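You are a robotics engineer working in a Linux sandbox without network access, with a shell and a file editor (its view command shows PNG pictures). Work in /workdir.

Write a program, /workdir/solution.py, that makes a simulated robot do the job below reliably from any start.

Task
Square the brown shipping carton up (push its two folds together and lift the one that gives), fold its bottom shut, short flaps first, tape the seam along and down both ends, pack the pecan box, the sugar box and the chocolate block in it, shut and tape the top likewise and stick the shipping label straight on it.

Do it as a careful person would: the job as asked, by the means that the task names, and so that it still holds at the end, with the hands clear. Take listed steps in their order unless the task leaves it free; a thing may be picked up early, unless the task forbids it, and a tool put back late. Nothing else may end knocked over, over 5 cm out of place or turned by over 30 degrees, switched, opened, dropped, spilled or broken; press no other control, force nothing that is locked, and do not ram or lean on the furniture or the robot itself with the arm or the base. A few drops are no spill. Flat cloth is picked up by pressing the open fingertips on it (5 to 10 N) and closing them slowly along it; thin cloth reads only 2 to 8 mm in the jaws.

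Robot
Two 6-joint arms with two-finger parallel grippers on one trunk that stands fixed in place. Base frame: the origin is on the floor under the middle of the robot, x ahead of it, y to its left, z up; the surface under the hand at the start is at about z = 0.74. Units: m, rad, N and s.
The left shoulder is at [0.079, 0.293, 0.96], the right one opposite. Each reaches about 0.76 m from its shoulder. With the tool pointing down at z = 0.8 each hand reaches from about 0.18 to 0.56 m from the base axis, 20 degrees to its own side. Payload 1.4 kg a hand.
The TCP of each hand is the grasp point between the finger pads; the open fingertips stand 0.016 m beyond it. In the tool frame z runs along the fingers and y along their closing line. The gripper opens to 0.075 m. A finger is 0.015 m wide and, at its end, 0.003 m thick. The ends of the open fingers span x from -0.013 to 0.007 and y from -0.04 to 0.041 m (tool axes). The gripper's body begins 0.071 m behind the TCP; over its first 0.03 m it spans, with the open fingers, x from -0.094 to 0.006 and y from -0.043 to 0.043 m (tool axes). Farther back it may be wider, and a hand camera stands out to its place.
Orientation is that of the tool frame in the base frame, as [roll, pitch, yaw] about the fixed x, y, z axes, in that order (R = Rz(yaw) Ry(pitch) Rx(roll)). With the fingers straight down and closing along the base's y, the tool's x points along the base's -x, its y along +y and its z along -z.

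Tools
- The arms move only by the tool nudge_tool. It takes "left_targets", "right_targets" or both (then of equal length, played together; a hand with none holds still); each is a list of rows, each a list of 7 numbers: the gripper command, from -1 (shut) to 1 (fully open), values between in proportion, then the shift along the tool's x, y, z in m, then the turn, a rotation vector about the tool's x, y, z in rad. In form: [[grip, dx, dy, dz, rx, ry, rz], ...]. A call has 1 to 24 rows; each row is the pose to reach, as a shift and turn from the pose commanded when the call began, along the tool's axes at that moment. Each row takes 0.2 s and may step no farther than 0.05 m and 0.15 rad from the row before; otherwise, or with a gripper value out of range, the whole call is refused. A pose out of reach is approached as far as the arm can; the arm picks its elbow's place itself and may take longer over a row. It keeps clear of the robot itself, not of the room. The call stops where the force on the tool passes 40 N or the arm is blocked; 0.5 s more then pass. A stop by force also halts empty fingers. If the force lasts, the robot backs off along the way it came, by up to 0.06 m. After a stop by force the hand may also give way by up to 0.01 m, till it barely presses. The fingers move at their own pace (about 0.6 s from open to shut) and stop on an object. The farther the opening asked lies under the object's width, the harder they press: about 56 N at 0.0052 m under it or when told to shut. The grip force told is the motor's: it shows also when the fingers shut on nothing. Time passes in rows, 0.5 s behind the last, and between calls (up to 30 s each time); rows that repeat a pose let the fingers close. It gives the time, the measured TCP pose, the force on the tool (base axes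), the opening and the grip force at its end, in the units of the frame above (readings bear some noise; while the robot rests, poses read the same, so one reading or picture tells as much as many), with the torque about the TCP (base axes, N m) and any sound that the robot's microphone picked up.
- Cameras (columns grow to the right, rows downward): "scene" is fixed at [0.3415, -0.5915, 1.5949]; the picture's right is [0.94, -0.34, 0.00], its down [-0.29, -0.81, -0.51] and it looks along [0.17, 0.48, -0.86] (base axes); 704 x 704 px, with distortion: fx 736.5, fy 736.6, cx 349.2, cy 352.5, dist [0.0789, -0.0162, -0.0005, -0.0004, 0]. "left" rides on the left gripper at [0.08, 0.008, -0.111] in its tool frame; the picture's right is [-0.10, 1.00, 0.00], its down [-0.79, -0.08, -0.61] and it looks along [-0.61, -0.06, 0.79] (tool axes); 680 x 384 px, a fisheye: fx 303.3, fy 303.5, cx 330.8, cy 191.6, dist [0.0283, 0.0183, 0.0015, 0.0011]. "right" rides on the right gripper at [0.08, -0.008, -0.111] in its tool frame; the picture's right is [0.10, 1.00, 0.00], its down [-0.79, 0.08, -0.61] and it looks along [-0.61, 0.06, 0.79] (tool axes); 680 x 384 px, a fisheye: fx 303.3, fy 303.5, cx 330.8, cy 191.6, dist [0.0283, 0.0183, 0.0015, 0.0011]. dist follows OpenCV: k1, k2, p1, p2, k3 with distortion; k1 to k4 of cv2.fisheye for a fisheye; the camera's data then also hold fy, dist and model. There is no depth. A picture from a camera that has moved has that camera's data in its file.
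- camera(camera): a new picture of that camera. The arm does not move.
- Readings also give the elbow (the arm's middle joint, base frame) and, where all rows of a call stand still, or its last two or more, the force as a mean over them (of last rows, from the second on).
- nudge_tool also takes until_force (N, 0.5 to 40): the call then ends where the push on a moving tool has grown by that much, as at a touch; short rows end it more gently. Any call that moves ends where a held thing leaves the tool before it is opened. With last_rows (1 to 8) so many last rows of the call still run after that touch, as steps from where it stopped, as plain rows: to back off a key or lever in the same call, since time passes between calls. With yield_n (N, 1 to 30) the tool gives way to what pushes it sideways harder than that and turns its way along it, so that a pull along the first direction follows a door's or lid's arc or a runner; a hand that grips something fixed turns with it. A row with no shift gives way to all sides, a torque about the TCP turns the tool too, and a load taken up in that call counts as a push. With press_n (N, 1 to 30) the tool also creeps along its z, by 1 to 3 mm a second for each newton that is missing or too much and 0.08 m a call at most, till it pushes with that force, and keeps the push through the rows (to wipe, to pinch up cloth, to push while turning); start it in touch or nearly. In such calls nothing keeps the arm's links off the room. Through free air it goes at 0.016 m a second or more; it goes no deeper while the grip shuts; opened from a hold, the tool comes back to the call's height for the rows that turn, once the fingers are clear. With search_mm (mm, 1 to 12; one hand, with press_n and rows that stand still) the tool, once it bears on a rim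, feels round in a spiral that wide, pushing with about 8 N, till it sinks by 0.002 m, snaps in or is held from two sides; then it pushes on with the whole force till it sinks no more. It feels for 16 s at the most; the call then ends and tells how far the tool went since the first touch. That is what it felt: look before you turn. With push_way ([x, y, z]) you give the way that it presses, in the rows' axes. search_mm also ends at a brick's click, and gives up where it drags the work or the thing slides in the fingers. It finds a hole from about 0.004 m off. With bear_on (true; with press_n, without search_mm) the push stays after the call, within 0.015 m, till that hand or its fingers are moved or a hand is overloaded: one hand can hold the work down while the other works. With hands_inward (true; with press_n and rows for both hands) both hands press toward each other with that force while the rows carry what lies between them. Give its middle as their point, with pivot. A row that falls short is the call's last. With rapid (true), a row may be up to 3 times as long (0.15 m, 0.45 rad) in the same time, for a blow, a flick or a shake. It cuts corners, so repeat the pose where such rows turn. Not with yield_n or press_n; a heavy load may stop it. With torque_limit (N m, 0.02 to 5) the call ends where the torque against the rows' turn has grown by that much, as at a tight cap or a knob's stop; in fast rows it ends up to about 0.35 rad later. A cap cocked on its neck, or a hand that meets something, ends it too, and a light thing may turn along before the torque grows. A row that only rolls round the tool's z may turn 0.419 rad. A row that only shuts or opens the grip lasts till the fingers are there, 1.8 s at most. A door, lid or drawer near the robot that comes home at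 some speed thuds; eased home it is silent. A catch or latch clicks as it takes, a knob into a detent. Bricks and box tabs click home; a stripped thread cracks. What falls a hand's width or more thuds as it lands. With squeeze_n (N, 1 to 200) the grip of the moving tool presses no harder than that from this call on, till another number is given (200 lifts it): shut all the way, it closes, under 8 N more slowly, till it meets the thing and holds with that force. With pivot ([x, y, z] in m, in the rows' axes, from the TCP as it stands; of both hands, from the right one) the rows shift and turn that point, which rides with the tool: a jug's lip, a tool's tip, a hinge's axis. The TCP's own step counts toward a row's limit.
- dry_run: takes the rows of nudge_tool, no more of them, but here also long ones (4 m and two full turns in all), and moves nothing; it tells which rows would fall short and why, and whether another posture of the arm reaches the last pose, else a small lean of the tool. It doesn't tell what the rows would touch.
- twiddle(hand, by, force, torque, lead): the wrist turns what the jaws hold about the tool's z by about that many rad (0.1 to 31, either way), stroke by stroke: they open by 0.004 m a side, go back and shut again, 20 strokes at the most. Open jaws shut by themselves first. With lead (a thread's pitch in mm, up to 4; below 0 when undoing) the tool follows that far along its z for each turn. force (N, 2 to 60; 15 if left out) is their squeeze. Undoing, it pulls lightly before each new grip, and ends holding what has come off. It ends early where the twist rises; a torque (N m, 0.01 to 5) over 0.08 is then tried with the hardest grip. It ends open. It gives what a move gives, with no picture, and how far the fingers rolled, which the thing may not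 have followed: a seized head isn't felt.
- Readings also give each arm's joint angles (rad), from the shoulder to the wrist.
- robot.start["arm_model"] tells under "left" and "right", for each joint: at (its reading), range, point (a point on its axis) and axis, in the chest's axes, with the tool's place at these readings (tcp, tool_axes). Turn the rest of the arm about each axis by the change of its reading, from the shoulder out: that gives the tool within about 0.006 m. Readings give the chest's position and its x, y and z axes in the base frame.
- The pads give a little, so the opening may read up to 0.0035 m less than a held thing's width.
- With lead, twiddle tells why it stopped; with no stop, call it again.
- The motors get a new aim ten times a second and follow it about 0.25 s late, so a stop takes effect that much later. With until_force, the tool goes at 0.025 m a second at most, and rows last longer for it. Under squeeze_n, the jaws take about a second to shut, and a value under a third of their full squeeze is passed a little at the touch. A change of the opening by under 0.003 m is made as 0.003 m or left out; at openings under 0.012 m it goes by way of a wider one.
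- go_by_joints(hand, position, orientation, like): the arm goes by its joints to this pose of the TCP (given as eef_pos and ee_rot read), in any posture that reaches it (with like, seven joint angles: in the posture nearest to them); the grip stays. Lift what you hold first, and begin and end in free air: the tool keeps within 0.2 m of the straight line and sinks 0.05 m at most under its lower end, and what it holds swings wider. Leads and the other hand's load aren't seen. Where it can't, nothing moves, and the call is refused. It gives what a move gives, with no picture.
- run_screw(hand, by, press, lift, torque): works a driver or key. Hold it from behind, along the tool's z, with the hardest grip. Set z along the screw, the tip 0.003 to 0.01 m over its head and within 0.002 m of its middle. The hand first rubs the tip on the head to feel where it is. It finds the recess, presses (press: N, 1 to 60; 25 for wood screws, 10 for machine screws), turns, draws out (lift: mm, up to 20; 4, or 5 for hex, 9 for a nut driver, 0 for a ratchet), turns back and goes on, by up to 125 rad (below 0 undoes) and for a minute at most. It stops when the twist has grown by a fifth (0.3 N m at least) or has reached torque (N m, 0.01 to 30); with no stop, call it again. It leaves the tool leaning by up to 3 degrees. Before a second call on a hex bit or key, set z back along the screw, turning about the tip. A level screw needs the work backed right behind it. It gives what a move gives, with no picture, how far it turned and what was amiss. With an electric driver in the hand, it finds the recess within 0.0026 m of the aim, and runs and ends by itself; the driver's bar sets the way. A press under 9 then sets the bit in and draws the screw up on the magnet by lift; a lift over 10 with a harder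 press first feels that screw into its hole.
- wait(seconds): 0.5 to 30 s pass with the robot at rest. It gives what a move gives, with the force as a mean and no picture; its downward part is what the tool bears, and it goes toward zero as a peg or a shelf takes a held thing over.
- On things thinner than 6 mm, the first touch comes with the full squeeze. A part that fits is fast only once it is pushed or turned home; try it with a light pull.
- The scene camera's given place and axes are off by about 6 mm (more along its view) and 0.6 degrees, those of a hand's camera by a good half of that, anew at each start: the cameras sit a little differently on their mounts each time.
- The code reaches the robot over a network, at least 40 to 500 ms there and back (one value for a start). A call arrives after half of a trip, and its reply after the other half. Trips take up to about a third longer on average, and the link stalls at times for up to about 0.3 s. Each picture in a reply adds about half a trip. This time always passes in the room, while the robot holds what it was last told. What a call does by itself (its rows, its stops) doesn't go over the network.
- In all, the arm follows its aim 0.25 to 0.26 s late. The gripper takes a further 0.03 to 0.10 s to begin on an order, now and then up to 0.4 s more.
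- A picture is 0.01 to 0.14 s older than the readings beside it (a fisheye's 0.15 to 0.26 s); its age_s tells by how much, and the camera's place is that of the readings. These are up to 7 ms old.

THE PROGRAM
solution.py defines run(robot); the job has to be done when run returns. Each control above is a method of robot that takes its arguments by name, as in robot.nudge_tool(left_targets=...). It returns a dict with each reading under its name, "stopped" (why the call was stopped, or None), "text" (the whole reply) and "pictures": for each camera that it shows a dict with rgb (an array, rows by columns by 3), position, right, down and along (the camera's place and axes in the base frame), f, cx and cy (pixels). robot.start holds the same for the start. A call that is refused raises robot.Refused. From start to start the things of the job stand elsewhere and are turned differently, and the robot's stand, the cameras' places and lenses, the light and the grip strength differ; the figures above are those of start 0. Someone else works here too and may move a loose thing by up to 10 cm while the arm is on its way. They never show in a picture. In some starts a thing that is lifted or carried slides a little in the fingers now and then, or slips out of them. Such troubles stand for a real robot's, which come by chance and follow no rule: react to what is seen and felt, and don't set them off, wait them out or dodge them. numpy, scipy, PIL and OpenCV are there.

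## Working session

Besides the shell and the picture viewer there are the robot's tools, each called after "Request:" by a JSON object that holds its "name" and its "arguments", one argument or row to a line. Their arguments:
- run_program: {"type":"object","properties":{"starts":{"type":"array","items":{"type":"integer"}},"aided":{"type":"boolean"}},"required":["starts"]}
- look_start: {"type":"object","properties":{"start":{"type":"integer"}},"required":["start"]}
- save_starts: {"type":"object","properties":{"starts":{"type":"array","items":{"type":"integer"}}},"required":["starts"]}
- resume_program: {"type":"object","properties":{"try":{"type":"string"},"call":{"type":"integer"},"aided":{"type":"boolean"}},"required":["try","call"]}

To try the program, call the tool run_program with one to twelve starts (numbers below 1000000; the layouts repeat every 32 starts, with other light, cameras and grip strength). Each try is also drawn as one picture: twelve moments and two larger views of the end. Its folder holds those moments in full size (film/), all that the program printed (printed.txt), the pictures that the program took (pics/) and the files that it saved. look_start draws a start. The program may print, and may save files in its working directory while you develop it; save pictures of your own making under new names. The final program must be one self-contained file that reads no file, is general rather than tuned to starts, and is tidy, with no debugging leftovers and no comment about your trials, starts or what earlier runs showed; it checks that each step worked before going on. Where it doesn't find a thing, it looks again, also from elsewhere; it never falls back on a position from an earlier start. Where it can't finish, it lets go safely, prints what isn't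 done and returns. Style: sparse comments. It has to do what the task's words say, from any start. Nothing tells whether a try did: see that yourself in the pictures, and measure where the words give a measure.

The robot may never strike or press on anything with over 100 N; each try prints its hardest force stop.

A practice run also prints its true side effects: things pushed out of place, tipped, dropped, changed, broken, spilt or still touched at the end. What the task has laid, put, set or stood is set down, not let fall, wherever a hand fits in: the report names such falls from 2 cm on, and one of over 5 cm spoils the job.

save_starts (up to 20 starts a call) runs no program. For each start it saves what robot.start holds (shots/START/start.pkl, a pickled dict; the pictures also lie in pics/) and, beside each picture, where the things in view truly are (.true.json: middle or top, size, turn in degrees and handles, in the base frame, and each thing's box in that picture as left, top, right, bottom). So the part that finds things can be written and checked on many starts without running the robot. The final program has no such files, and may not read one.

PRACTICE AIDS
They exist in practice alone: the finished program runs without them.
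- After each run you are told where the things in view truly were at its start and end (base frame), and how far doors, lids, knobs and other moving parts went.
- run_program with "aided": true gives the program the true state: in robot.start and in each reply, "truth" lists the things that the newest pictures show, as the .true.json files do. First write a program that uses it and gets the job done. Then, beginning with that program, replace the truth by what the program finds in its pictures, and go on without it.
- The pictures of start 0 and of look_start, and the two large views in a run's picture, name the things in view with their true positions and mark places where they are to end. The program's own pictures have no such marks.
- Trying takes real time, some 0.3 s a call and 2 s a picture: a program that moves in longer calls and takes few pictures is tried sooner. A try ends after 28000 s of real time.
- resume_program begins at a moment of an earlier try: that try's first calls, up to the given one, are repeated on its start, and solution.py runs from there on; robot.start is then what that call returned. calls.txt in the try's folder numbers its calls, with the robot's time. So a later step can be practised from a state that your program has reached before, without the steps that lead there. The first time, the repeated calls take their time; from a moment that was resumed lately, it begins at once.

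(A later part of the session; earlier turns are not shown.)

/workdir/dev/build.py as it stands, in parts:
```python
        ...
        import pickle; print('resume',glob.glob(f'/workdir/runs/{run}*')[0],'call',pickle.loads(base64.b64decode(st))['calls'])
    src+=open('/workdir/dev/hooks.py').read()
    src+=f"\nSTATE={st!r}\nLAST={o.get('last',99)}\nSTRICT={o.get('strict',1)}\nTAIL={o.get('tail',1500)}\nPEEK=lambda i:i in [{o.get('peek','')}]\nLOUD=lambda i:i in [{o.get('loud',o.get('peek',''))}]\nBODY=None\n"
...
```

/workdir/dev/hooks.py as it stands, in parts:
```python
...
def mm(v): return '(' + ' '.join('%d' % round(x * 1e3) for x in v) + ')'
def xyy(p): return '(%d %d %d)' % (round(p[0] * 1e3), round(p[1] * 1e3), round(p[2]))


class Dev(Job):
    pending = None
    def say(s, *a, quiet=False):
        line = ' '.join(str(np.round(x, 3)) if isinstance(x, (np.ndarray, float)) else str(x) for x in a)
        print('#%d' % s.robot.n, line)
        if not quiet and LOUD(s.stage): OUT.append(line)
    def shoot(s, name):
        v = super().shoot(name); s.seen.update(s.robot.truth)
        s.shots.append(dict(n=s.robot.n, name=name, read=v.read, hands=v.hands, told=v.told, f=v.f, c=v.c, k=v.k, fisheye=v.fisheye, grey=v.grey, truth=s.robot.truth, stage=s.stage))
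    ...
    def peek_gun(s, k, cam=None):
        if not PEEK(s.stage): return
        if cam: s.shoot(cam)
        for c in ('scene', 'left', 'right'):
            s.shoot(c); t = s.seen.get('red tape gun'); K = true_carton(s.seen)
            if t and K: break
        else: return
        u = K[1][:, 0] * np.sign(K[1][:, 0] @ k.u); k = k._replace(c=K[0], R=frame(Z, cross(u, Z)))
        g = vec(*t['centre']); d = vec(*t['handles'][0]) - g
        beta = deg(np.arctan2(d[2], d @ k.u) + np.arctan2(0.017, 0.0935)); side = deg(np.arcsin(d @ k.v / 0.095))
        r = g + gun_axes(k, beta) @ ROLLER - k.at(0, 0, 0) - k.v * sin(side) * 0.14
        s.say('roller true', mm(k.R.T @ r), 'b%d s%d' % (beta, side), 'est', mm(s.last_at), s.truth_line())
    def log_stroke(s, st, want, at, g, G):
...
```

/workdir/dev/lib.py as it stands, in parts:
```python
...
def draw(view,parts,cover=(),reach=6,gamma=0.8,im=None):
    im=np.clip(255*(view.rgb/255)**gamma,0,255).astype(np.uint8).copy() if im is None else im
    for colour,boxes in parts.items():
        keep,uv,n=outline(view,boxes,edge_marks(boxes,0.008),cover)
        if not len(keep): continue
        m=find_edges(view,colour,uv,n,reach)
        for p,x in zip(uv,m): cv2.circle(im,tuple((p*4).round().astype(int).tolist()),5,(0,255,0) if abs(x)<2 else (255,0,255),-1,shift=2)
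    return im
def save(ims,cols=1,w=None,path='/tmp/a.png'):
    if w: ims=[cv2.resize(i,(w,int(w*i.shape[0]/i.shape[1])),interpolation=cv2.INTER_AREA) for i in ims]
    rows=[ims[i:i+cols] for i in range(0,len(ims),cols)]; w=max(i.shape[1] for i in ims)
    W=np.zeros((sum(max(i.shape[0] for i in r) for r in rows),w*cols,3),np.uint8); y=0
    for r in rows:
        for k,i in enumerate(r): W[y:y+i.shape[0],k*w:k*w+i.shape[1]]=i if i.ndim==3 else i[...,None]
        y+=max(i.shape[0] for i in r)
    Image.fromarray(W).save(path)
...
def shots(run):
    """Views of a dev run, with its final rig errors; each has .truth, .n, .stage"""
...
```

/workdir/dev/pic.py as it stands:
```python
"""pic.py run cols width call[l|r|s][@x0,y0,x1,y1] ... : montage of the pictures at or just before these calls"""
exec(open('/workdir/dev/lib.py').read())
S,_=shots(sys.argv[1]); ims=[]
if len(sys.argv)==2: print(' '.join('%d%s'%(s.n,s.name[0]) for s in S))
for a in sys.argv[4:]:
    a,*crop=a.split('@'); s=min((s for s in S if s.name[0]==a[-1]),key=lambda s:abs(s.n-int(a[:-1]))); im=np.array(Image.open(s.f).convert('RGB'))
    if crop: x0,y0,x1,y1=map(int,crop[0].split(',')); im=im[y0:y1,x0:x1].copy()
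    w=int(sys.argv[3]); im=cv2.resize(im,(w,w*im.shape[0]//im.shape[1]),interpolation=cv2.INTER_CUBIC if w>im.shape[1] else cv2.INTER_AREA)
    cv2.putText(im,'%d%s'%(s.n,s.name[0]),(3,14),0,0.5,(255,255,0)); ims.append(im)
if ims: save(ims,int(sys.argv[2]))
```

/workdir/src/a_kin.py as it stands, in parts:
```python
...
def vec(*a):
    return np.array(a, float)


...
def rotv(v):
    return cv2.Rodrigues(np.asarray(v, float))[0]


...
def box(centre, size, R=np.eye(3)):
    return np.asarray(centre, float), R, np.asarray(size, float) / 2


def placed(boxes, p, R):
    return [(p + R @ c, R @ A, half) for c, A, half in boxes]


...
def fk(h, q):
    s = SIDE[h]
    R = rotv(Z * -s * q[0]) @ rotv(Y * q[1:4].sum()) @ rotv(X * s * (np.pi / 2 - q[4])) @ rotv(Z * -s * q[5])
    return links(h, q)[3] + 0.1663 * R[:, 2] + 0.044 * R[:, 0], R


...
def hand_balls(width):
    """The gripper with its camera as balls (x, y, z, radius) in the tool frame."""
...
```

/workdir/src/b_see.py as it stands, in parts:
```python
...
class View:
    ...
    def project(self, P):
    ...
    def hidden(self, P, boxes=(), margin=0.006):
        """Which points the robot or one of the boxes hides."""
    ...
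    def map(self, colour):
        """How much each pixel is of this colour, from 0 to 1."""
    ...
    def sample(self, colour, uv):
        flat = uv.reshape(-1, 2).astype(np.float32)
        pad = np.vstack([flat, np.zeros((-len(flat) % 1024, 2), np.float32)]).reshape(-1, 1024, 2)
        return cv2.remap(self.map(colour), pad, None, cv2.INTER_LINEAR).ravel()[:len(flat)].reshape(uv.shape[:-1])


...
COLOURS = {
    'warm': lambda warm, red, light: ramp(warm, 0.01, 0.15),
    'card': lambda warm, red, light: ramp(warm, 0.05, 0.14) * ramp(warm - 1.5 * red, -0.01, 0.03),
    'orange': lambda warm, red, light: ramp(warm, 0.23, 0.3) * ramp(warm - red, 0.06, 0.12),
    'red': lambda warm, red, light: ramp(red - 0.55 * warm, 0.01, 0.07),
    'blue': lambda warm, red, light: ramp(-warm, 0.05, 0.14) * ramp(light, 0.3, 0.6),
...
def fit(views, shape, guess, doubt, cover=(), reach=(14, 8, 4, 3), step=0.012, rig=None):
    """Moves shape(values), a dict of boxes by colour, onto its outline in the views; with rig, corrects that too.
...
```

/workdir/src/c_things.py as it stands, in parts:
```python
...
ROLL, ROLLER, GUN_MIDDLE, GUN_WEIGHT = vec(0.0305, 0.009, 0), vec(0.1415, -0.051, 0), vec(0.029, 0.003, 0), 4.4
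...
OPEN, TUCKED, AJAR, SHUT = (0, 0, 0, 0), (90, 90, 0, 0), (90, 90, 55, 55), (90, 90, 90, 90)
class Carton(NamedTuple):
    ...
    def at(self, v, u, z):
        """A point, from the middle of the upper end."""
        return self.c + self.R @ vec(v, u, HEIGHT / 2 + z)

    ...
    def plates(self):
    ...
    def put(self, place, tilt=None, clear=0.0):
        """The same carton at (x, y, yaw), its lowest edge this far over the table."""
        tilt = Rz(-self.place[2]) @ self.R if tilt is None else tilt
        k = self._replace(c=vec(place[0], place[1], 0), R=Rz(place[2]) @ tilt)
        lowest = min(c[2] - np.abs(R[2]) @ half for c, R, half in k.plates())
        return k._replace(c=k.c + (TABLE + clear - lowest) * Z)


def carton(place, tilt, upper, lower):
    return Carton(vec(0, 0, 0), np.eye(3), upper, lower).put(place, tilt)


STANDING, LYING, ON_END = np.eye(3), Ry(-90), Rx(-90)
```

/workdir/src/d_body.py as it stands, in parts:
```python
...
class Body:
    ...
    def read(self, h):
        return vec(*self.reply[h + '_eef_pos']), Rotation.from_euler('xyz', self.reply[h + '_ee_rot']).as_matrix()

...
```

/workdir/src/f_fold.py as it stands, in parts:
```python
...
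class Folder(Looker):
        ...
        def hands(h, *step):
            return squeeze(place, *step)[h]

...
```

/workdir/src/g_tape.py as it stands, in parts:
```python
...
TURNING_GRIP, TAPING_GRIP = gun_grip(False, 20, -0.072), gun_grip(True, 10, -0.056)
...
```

View /tmp/a.png

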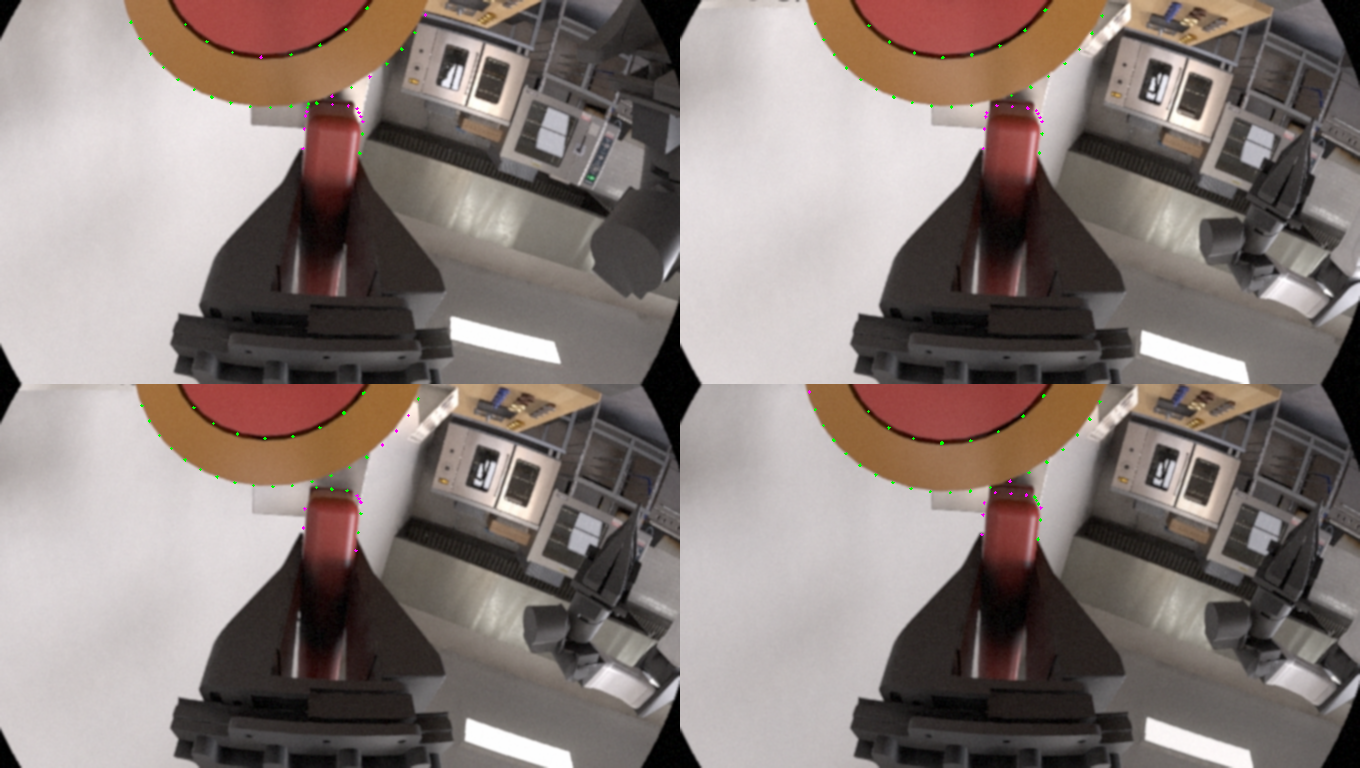

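```bash
cd /workdir; cat > /tmp/t2.py <<'E'
exec(open('/workdir/dev/lib.py').read())
exec(open('/workdir/dev/hooks.py').read().split('class Dev')[0])
import re
ims=[]
for r in ('074','080'):
    S,rig=shots(r)
    txt=open(f'/workdir/runs/{r}_start27/printed.txt').read()
    print([l[:70] for l in txt.splitlines() if 'roller true' in l and l[0]=='#'][:3])
    m=re.findall(r'saw k \((\S+) (\S+) (\S+)\)',txt)[0]; k=carton(vec(*map(float,m))*(1e-3,1e-3,1),STANDING,SHUT,SHUT)
    n0=int(re.findall(r'#(\d+) stroke',txt)[0])
    for s in [s for s in S if s.name=='left' and n0<s.n<n0+9]:
        v=s(); v.hands['right']=hand_balls(0.022)
        p,R=fk('right',v.q['right']); grip=TAPING_GRIP; G=R@grip[1].T; g=p-G@grip[0]
        def shape(x): return {'warm':k.put(x).plates()}
        place,share,length=fit([v],shape,k.place,vec(0.01,0.01,3),reach=(20,12,6,3))
        k2=k.put(place)
        def sh2(x): return {'orange':placed([box(ROLLER+x[0]*Z,[0.024,0.024,0.048]),box(ROLL+x[0]*Z,[0.09,0.09,0.048])],g,G)}
        dv,sh,ln=fit([v],sh2,[0],[0.015],k2.plates(),reach=(30,15,6,3),step=0.005)
        print(r,s.n,xyy(k.place),xyy(place),share,length,'dz',dv,sh,ln,'roller v',mm(k2.R.T@(g+G@(ROLLER+dv*Z)-k2.at(0,0,0))),'est',mm(k.R.T@(g+G@ROLLER-k.at(0,0,0))))
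        ims.append(draw(v,sh2(dv),k2.plates(),im=draw(v,shape(place))))
save(ims[:4],2)
E
python3 /tmp/t2.py
```

```text
['#437 roller true (6 -151 27) b84 s0 est (-1 -152 23) c(447 6 797) y67 ', '#440 roller true (7 -148 -41) b84 s0 est (1 -147 -45) c(447 6 797) y67', '#443 roller true (4 -139 -53) b85 s0 est (-2 -141 -55) c(447 6 797) y6']
074 436 (446 -4 65) (441 3 67) 0.45454545454545453 0.396 dz [-0.009] 0.6756756756756757 0.185 roller v (-2 -159 21) est (-1 -152 21)
074 439 (446 -4 65) (441 3 67) 0.40625 0.384 dz [-0.006] 0.5757575757575758 0.165 roller v (-1 -155 -48) est (1 -147 -48)
074 442 (446 -4 65) (441 2 66) 0.40625 0.384 dz [-0.007] 0.5675675675675675 0.185 roller v (-2 -148 -58) est (-2 -141 -58)
['#531 roller true (9 -150 35) b84 s0 est (3 -152 25) c(450 11 797) y65 ', '#534 roller true (6 -146 -46) b84 s0 est (-1 -146 -56) c(450 11 797) y', '#537 roller true (6 -142 -54) b84 s0 est (0 -140 -64) c(450 10 797) y6']
080 530 (448 0 64) (444 7 65) 0.40625 0.384 dz [-0.007] 0.6333333333333333 0.15 roller v (2 -159 28) est (2 -152 28)
080 533 (448 0 64) (444 8 65) 0.3939393939393939 0.396 dz [-0.006] 0.5882352941176471 0.17 roller v (-3 -153 -53) est (-1 -146 -53)
080 536 (448 0 64) (444 7 65) 0.375 0.384 dz [-0.005] 0.6216216216216216 0.185 roller v (-1 -146 -60) est (0 -140 -60)
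```

View /tmp/a.png

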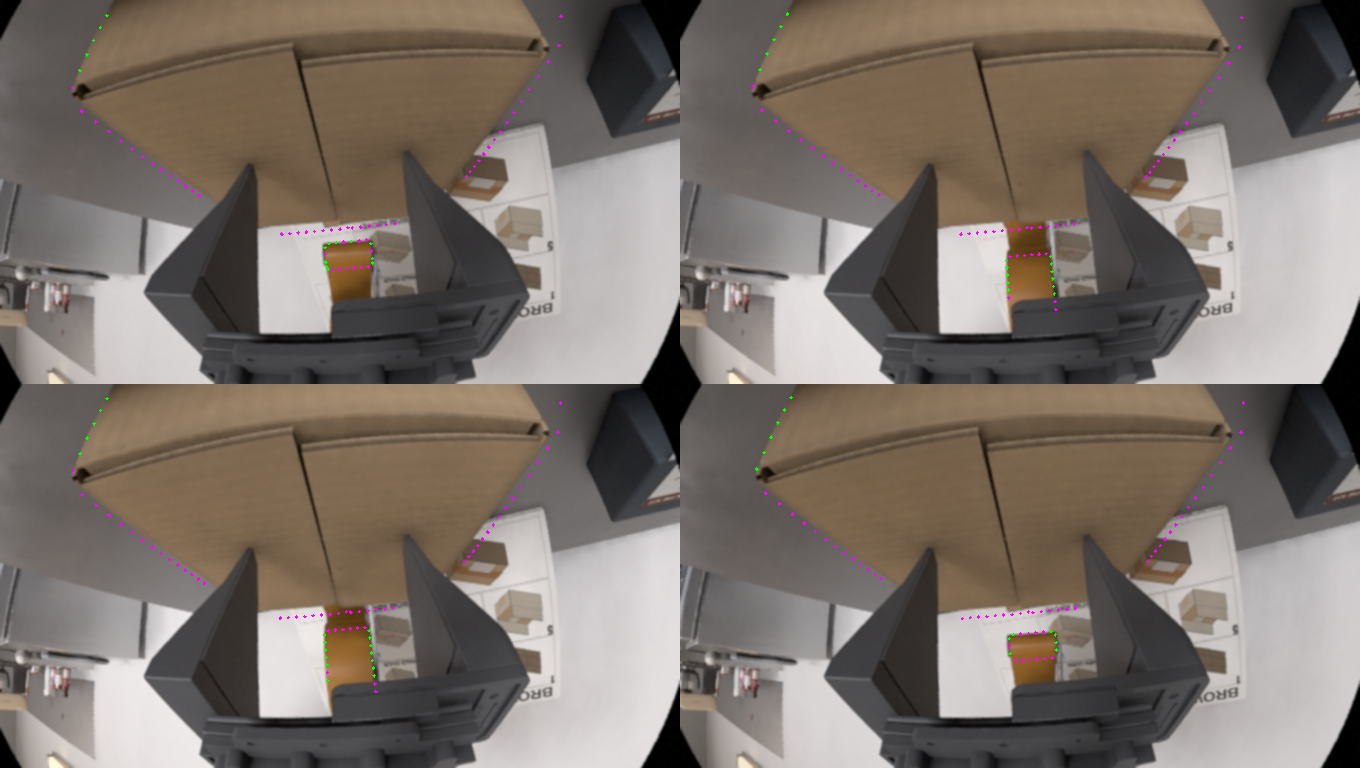

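```bash
cd /workdir; python3 - <<'E'
s=open('/tmp/t2.py').read()
s=s.replace("def shape(x): return {'warm':k.put(x).plates()}","def mv(x): return k._replace(c=k.c+x[:3],R=k.R@rotv(x[3:]))\n        def shape(x): return {'warm':mv(x).plates()}")
s=s.replace("fit([v],shape,k.place,vec(0.01,0.01,3),reach=(20,12,6,3))","fit([v],shape,np.zeros(6),vec(0.008,0.008,0.008,0.03,0.03,0.03),reach=(30,20,12,6,3),step=0.008)").replace("k2=k.put(place)","k2=mv(place)").replace("xyy(place),","place,")
open('/tmp/t2.py','w').write(s)
E
python3 /tmp/t2.py
```

```text
['#437 roller true (6 -151 27) b84 s0 est (-1 -152 23) c(447 6 797) y67 ', '#440 roller true (7 -148 -41) b84 s0 est (1 -147 -45) c(447 6 797) y67', '#443 roller true (4 -139 -53) b85 s0 est (-2 -141 -55) c(447 6 797) y6']
074 436 (446 -4 65) [-0.004  0.001 -0.005  0.029 -0.034 -0.003] 0.8125 0.512 dz [-0.009] 0.6756756756756757 0.185 roller v (12 -153 29) est (-1 -152 21)
074 439 (446 -4 65) [-0.004  0.    -0.005  0.029 -0.034 -0.006] 0.82 0.4 dz [-0.006] 0.5757575757575758 0.165 roller v (9 -151 -39) est (1 -147 -48)
074 442 (446 -4 65) [-0.004  0.001 -0.005  0.029 -0.035 -0.004] 0.796875 0.512 dz [-0.007] 0.5675675675675675 0.185 roller v (7 -145 -49) est (-2 -141 -58)
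['#531 roller true (9 -150 35) b84 s0 est (3 -152 25) c(450 11 797) y65 ', '#534 roller true (6 -146 -46) b84 s0 est (-1 -146 -56) c(450 11 797) y', '#537 roller true (6 -142 -54) b84 s0 est (0 -140 -64) c(450 10 797) y6']
080 530 (448 0 64) [-0.003  0.001 -0.005  0.029 -0.031 -0.016] 0.8431372549019608 0.40800000000000003 dz [-0.007] 0.6333333333333333 0.15 roller v (14 -153 37) est (2 -152 28)
080 533 (448 0 64) [-0.003  0.001 -0.005  0.029 -0.036 -0.016] 0.82 0.4 dz [-0.006] 0.5882352941176471 0.17 roller v (8 -149 -44) est (-1 -146 -53)
080 536 (448 0 64) [-0.003  0.001 -0.005  0.028 -0.036 -0.016] 0.8235294117647058 0.40800000000000003 dz [-0.005] 0.6216216216216216 0.185 roller v (8 -143 -52) est (0 -140 -60)
```

```bash
cd /workdir; grep -l "hover" runs/07*/printed.txt runs/08*/printed.txt; for f in $(grep -l "hover" runs/07*/printed.txt); do echo $f; grep -E "^#.*(hover|lay |pressed|wiped|opened|out |away|end )" $f | cut -c1-150; done; python3 dev/pic.py 078
```

```text
runs/078_start27/printed.txt
runs/078_start27/printed.txt
#584 hover tip (-31 15 85) w 0.0000 L (-46 -28 70) y-6 t23 [0.9, 0.945] (472 5 797) 
#586 lay 0.075 tip (-31 14 63) w 0.0000 L (-47 -30 58) y-6 t5 [0.899, 0.923] (472 5 797) 
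#588 lay 0.06 tip (-31 14 59) w 0.0000 L (-46 -32 54) y-6 t5 [0.896, 0.919] (472 5 797) 
#590 lay 0.045 tip (-28 21 50) w 0.0000 L (-41 -26 47) y-5 t4 [0.889, 0.911] (472 5 797) 
#592 lay 0.03 tip (-27 27 40) w 0.0000 L (-39 -21 37) y-4 t5 [0.88, 0.901] (472 5 797) 
#594 lay 0.015 tip (-27 27 36) w 0.0000 L (-39 -21 34) y-4 t5 [0.877, 0.897] (472 5 797) 
#596 lay 0.004 tip (-29 27 29) w 0.0000 L (-41 -21 27) y-4 t6 [0.869, 0.89] (472 5 797) 
#601 pressed tip (-28 29 25) w 0.0000 L (-41 -16 18) y-4 t17 [0.857, 0.886] (472 5 797) 
#604 wiped tip (-29 33 17) w 0.0000 L (-42 -14 15) y-5 t4 [0.857, 0.878] (472 5 797) 
#607 opened tip (-29 34 17) w 0.0120 L (-42 -13 11) y-6 t4 [0.855, 0.874] (472 5 797) 
#610 out tip (-32 67 9) w 0.0120 L (-41 -11 5) y-6 t3 [0.855, 0.862] (472 5 797) 
#613 away tip (-31 124 39) w 0.0120 L (-41 -12 5) y-5 t3 [0.855, 0.861] (472 5 797) 
#623 end tip (112 39 93) w 0.0120 L (-51 -12 27) y-7 t37 [0.854, 0.905] (468 66 797) 
494s 495l 496r 498s 499r 501r 512s 513r 515r 523r 568s 569l 570r 573l 583s 584r 586r 588r 590r 592r 594r 596r 600s 601r 603s 604r 606s 607r 609s 610r 612s 613r 618s 619l 620r 621s 622l 623r
```

```bash
cd /workdir; python3 dev/pic.py 078 2 680 573l 584r 583s@150,100,600,400 596r
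```

```text
(no output)
```

View /tmp/a.png

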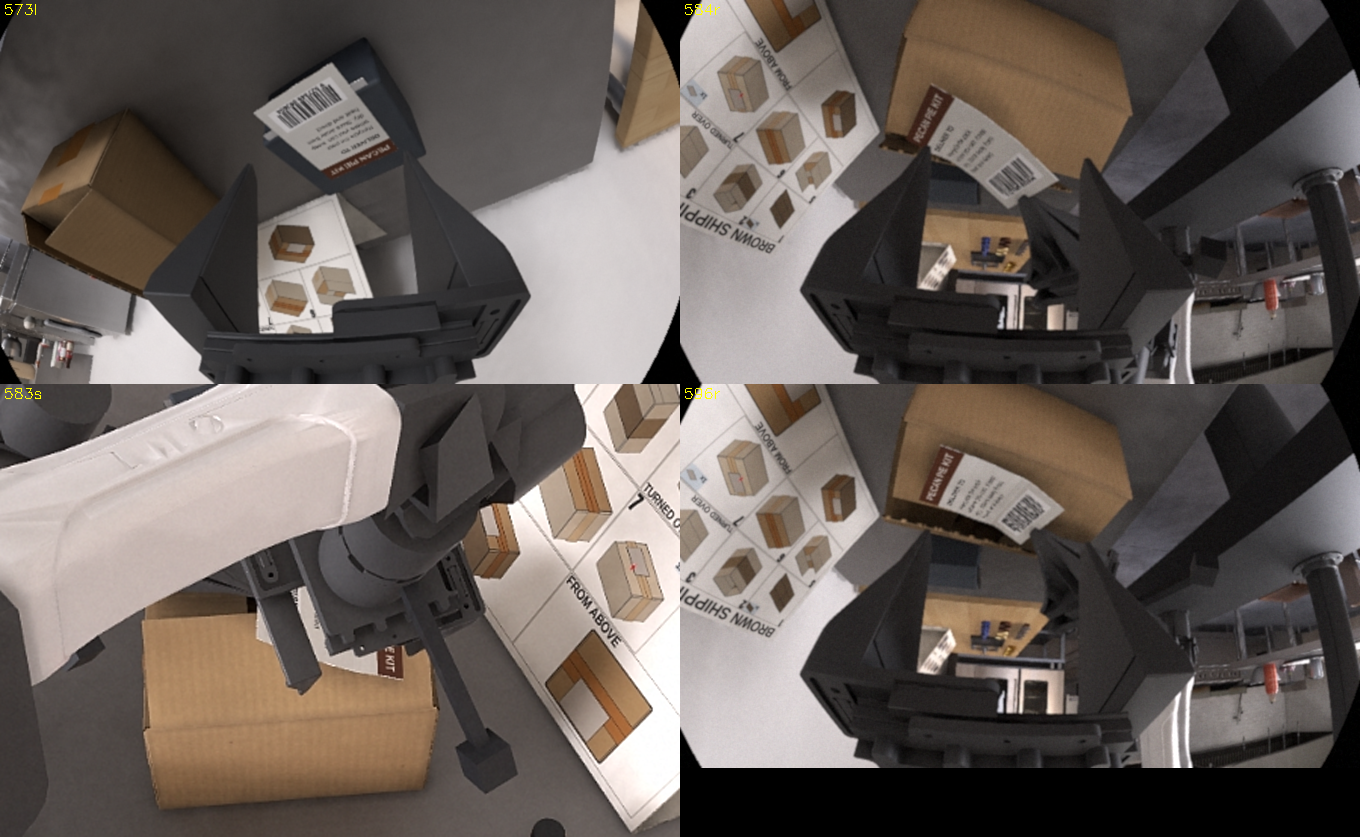

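```bash
cd /workdir; cat > /tmp/t3.py <<'E'
exec(open('/workdir/dev/lib.py').read())
COLOURS['hue']=lambda warm,red,light: warm
for r,ns,pl in (('074',(487,488,489,507,522),(450,-4,67)),('071',None,None)):
    S,rig=shots(r)
    if ns is None:
        print(' '.join('%d%s'%(s.n,s.name[0]) for s in S if s.stage in(4,5))); continue
    k=carton(vec(*pl)*(1e-3,1e-3,1),STANDING,SHUT,SHUT)
    for s in S:
        if s.n in ns:
            v=s(); print(s.n,s.name)
            for u in (-0.09,0,0.09):
                P=np.array([k.at(x,u,0.002) for x in np.arange(-0.06,0.061,0.01)])
                print((v.sample('hue',v.project(P))*100*~v.hidden(P)).round().astype(int))
            P=np.array([k.at(x,0.1145,-0.025) for x in np.arange(-0.06,0.061,0.01)])
            print('near',(v.sample('hue',v.project(P))*100*~v.hidden(P)).round().astype(int),(v.p-P[0])@k.u)
E
python3 /tmp/t3.py; grep -E "drag|fetch|down" runs/071_start27/printed.txt | grep '^#' | cut -c1-150
```

```text
487 scene
[15 15 15 16 30 32 31 32 31 15 15 15 15]
[0 0 0 0 0 0 0 0 0 0 0 0 0]
[0 0 0 0 0 0 0 0 0 0 0 0 0]
near [0 0 0 0 0 0 0 0 0 0 0 0 0] -0.14346083130325074
488 left
[ 0  0  0  0  0 20 21 21 22 16 15 15 15]
[ 0  0  0  0  0  0  0  0  0 16 15 15 15]
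[15 15 15 15 27 31 31 31 31 15 15 14 15]
near [13 13 13 13 34 37 37 37 37 14 13 13 13] 0.1803627338954747
489 right
[15 15  0  0  0  0  0  0  0  0  0  0  0]
[15 14 15 17 28 27 25 26 24 16 15 15 15]
[14 15  0  0  0  0  0  0  0  0  0  0  0]
near [14 13 14 14 14 14  0  0  0  0  0  0  0] -0.07215862409859065
507 scene
[15 15 15 16 31 31 32 32 31 15 15 15 16]
[15 15 15 15 34 35 34 35 34 16 16 15 15]
[15 15 15 15 35 38 37 37 37 15 15 15 15]
near [14 14 14 14 14 14 29 37 37 34 33 19 12] -0.14346083130325074
522 scene
[15 15 15 15 30 31 31 31 31 15 15 16 16]
[15 15 15 15 33 34 35 36 35 16 16 15 15]
[15 15 15 15 35 37 37 37 37 15 15 15 15]
near [14 14 14 14 14 14 29 37 37 34 32 19 12] -0.14346083130325074
151s 154s 162s 163r 165s 166r 168s 169r 172r 177r 184s 185r 187r 192r 196r 203s 221s 229s 244s 245l 246r 252s 256s 257l 258r 265s 271s 272l 273r
#151 down c(446 12 876) y68 th87 fb90 lb91 rb90 
#154 down c(446 14 876) y68 th87 bb90 bt3 fb90 lb91 rb90 
#276 fetch pecan box -0.012 [  0.442   0.31  -94.539]
#276 drag pecan box [-0.025  0.043  0.   ] 0.011 0.017
#282 fetch pecan box 0.001 [  0.433   0.35  -94.087]
#295 down [-0.001 -0.001  0.001]
#296 down c(416 -26 797) y13 th92 bb90 fb90 lb90 rb90 pec(457 -5 776) y-78 t15 sug(274 -274 762) y76 t0 cho(290 360 753) y-92 t0
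#308 fetch sugar box 0.025 [  0.261  -0.286 254.553]
#320 down [-0.001 -0.003 -0.   ]
#321 down c(416 -26 797) y13 th92 bb90 fb90 lb90 rb90 pec(459 -5 770) y-82 t0 sug(380 16 770) y103 t1 cho(290 360 753) y-92 t0
#333 fetch chocolate block 0.045 [  0.299   0.352 266.866]
#345 down [-0.001  0.002 -0.002]
#346 down c(414 -25 797) y13 th92 bb90 fb90 lb90 rb90 pec(457 -5 770) y-81 t0 sug(378 16 769) y104 t0 cho(401 -83 761) y104 t1
#401 down c(454 18 797) y65 th91 bt5 fb90 lt90 rt81 
```

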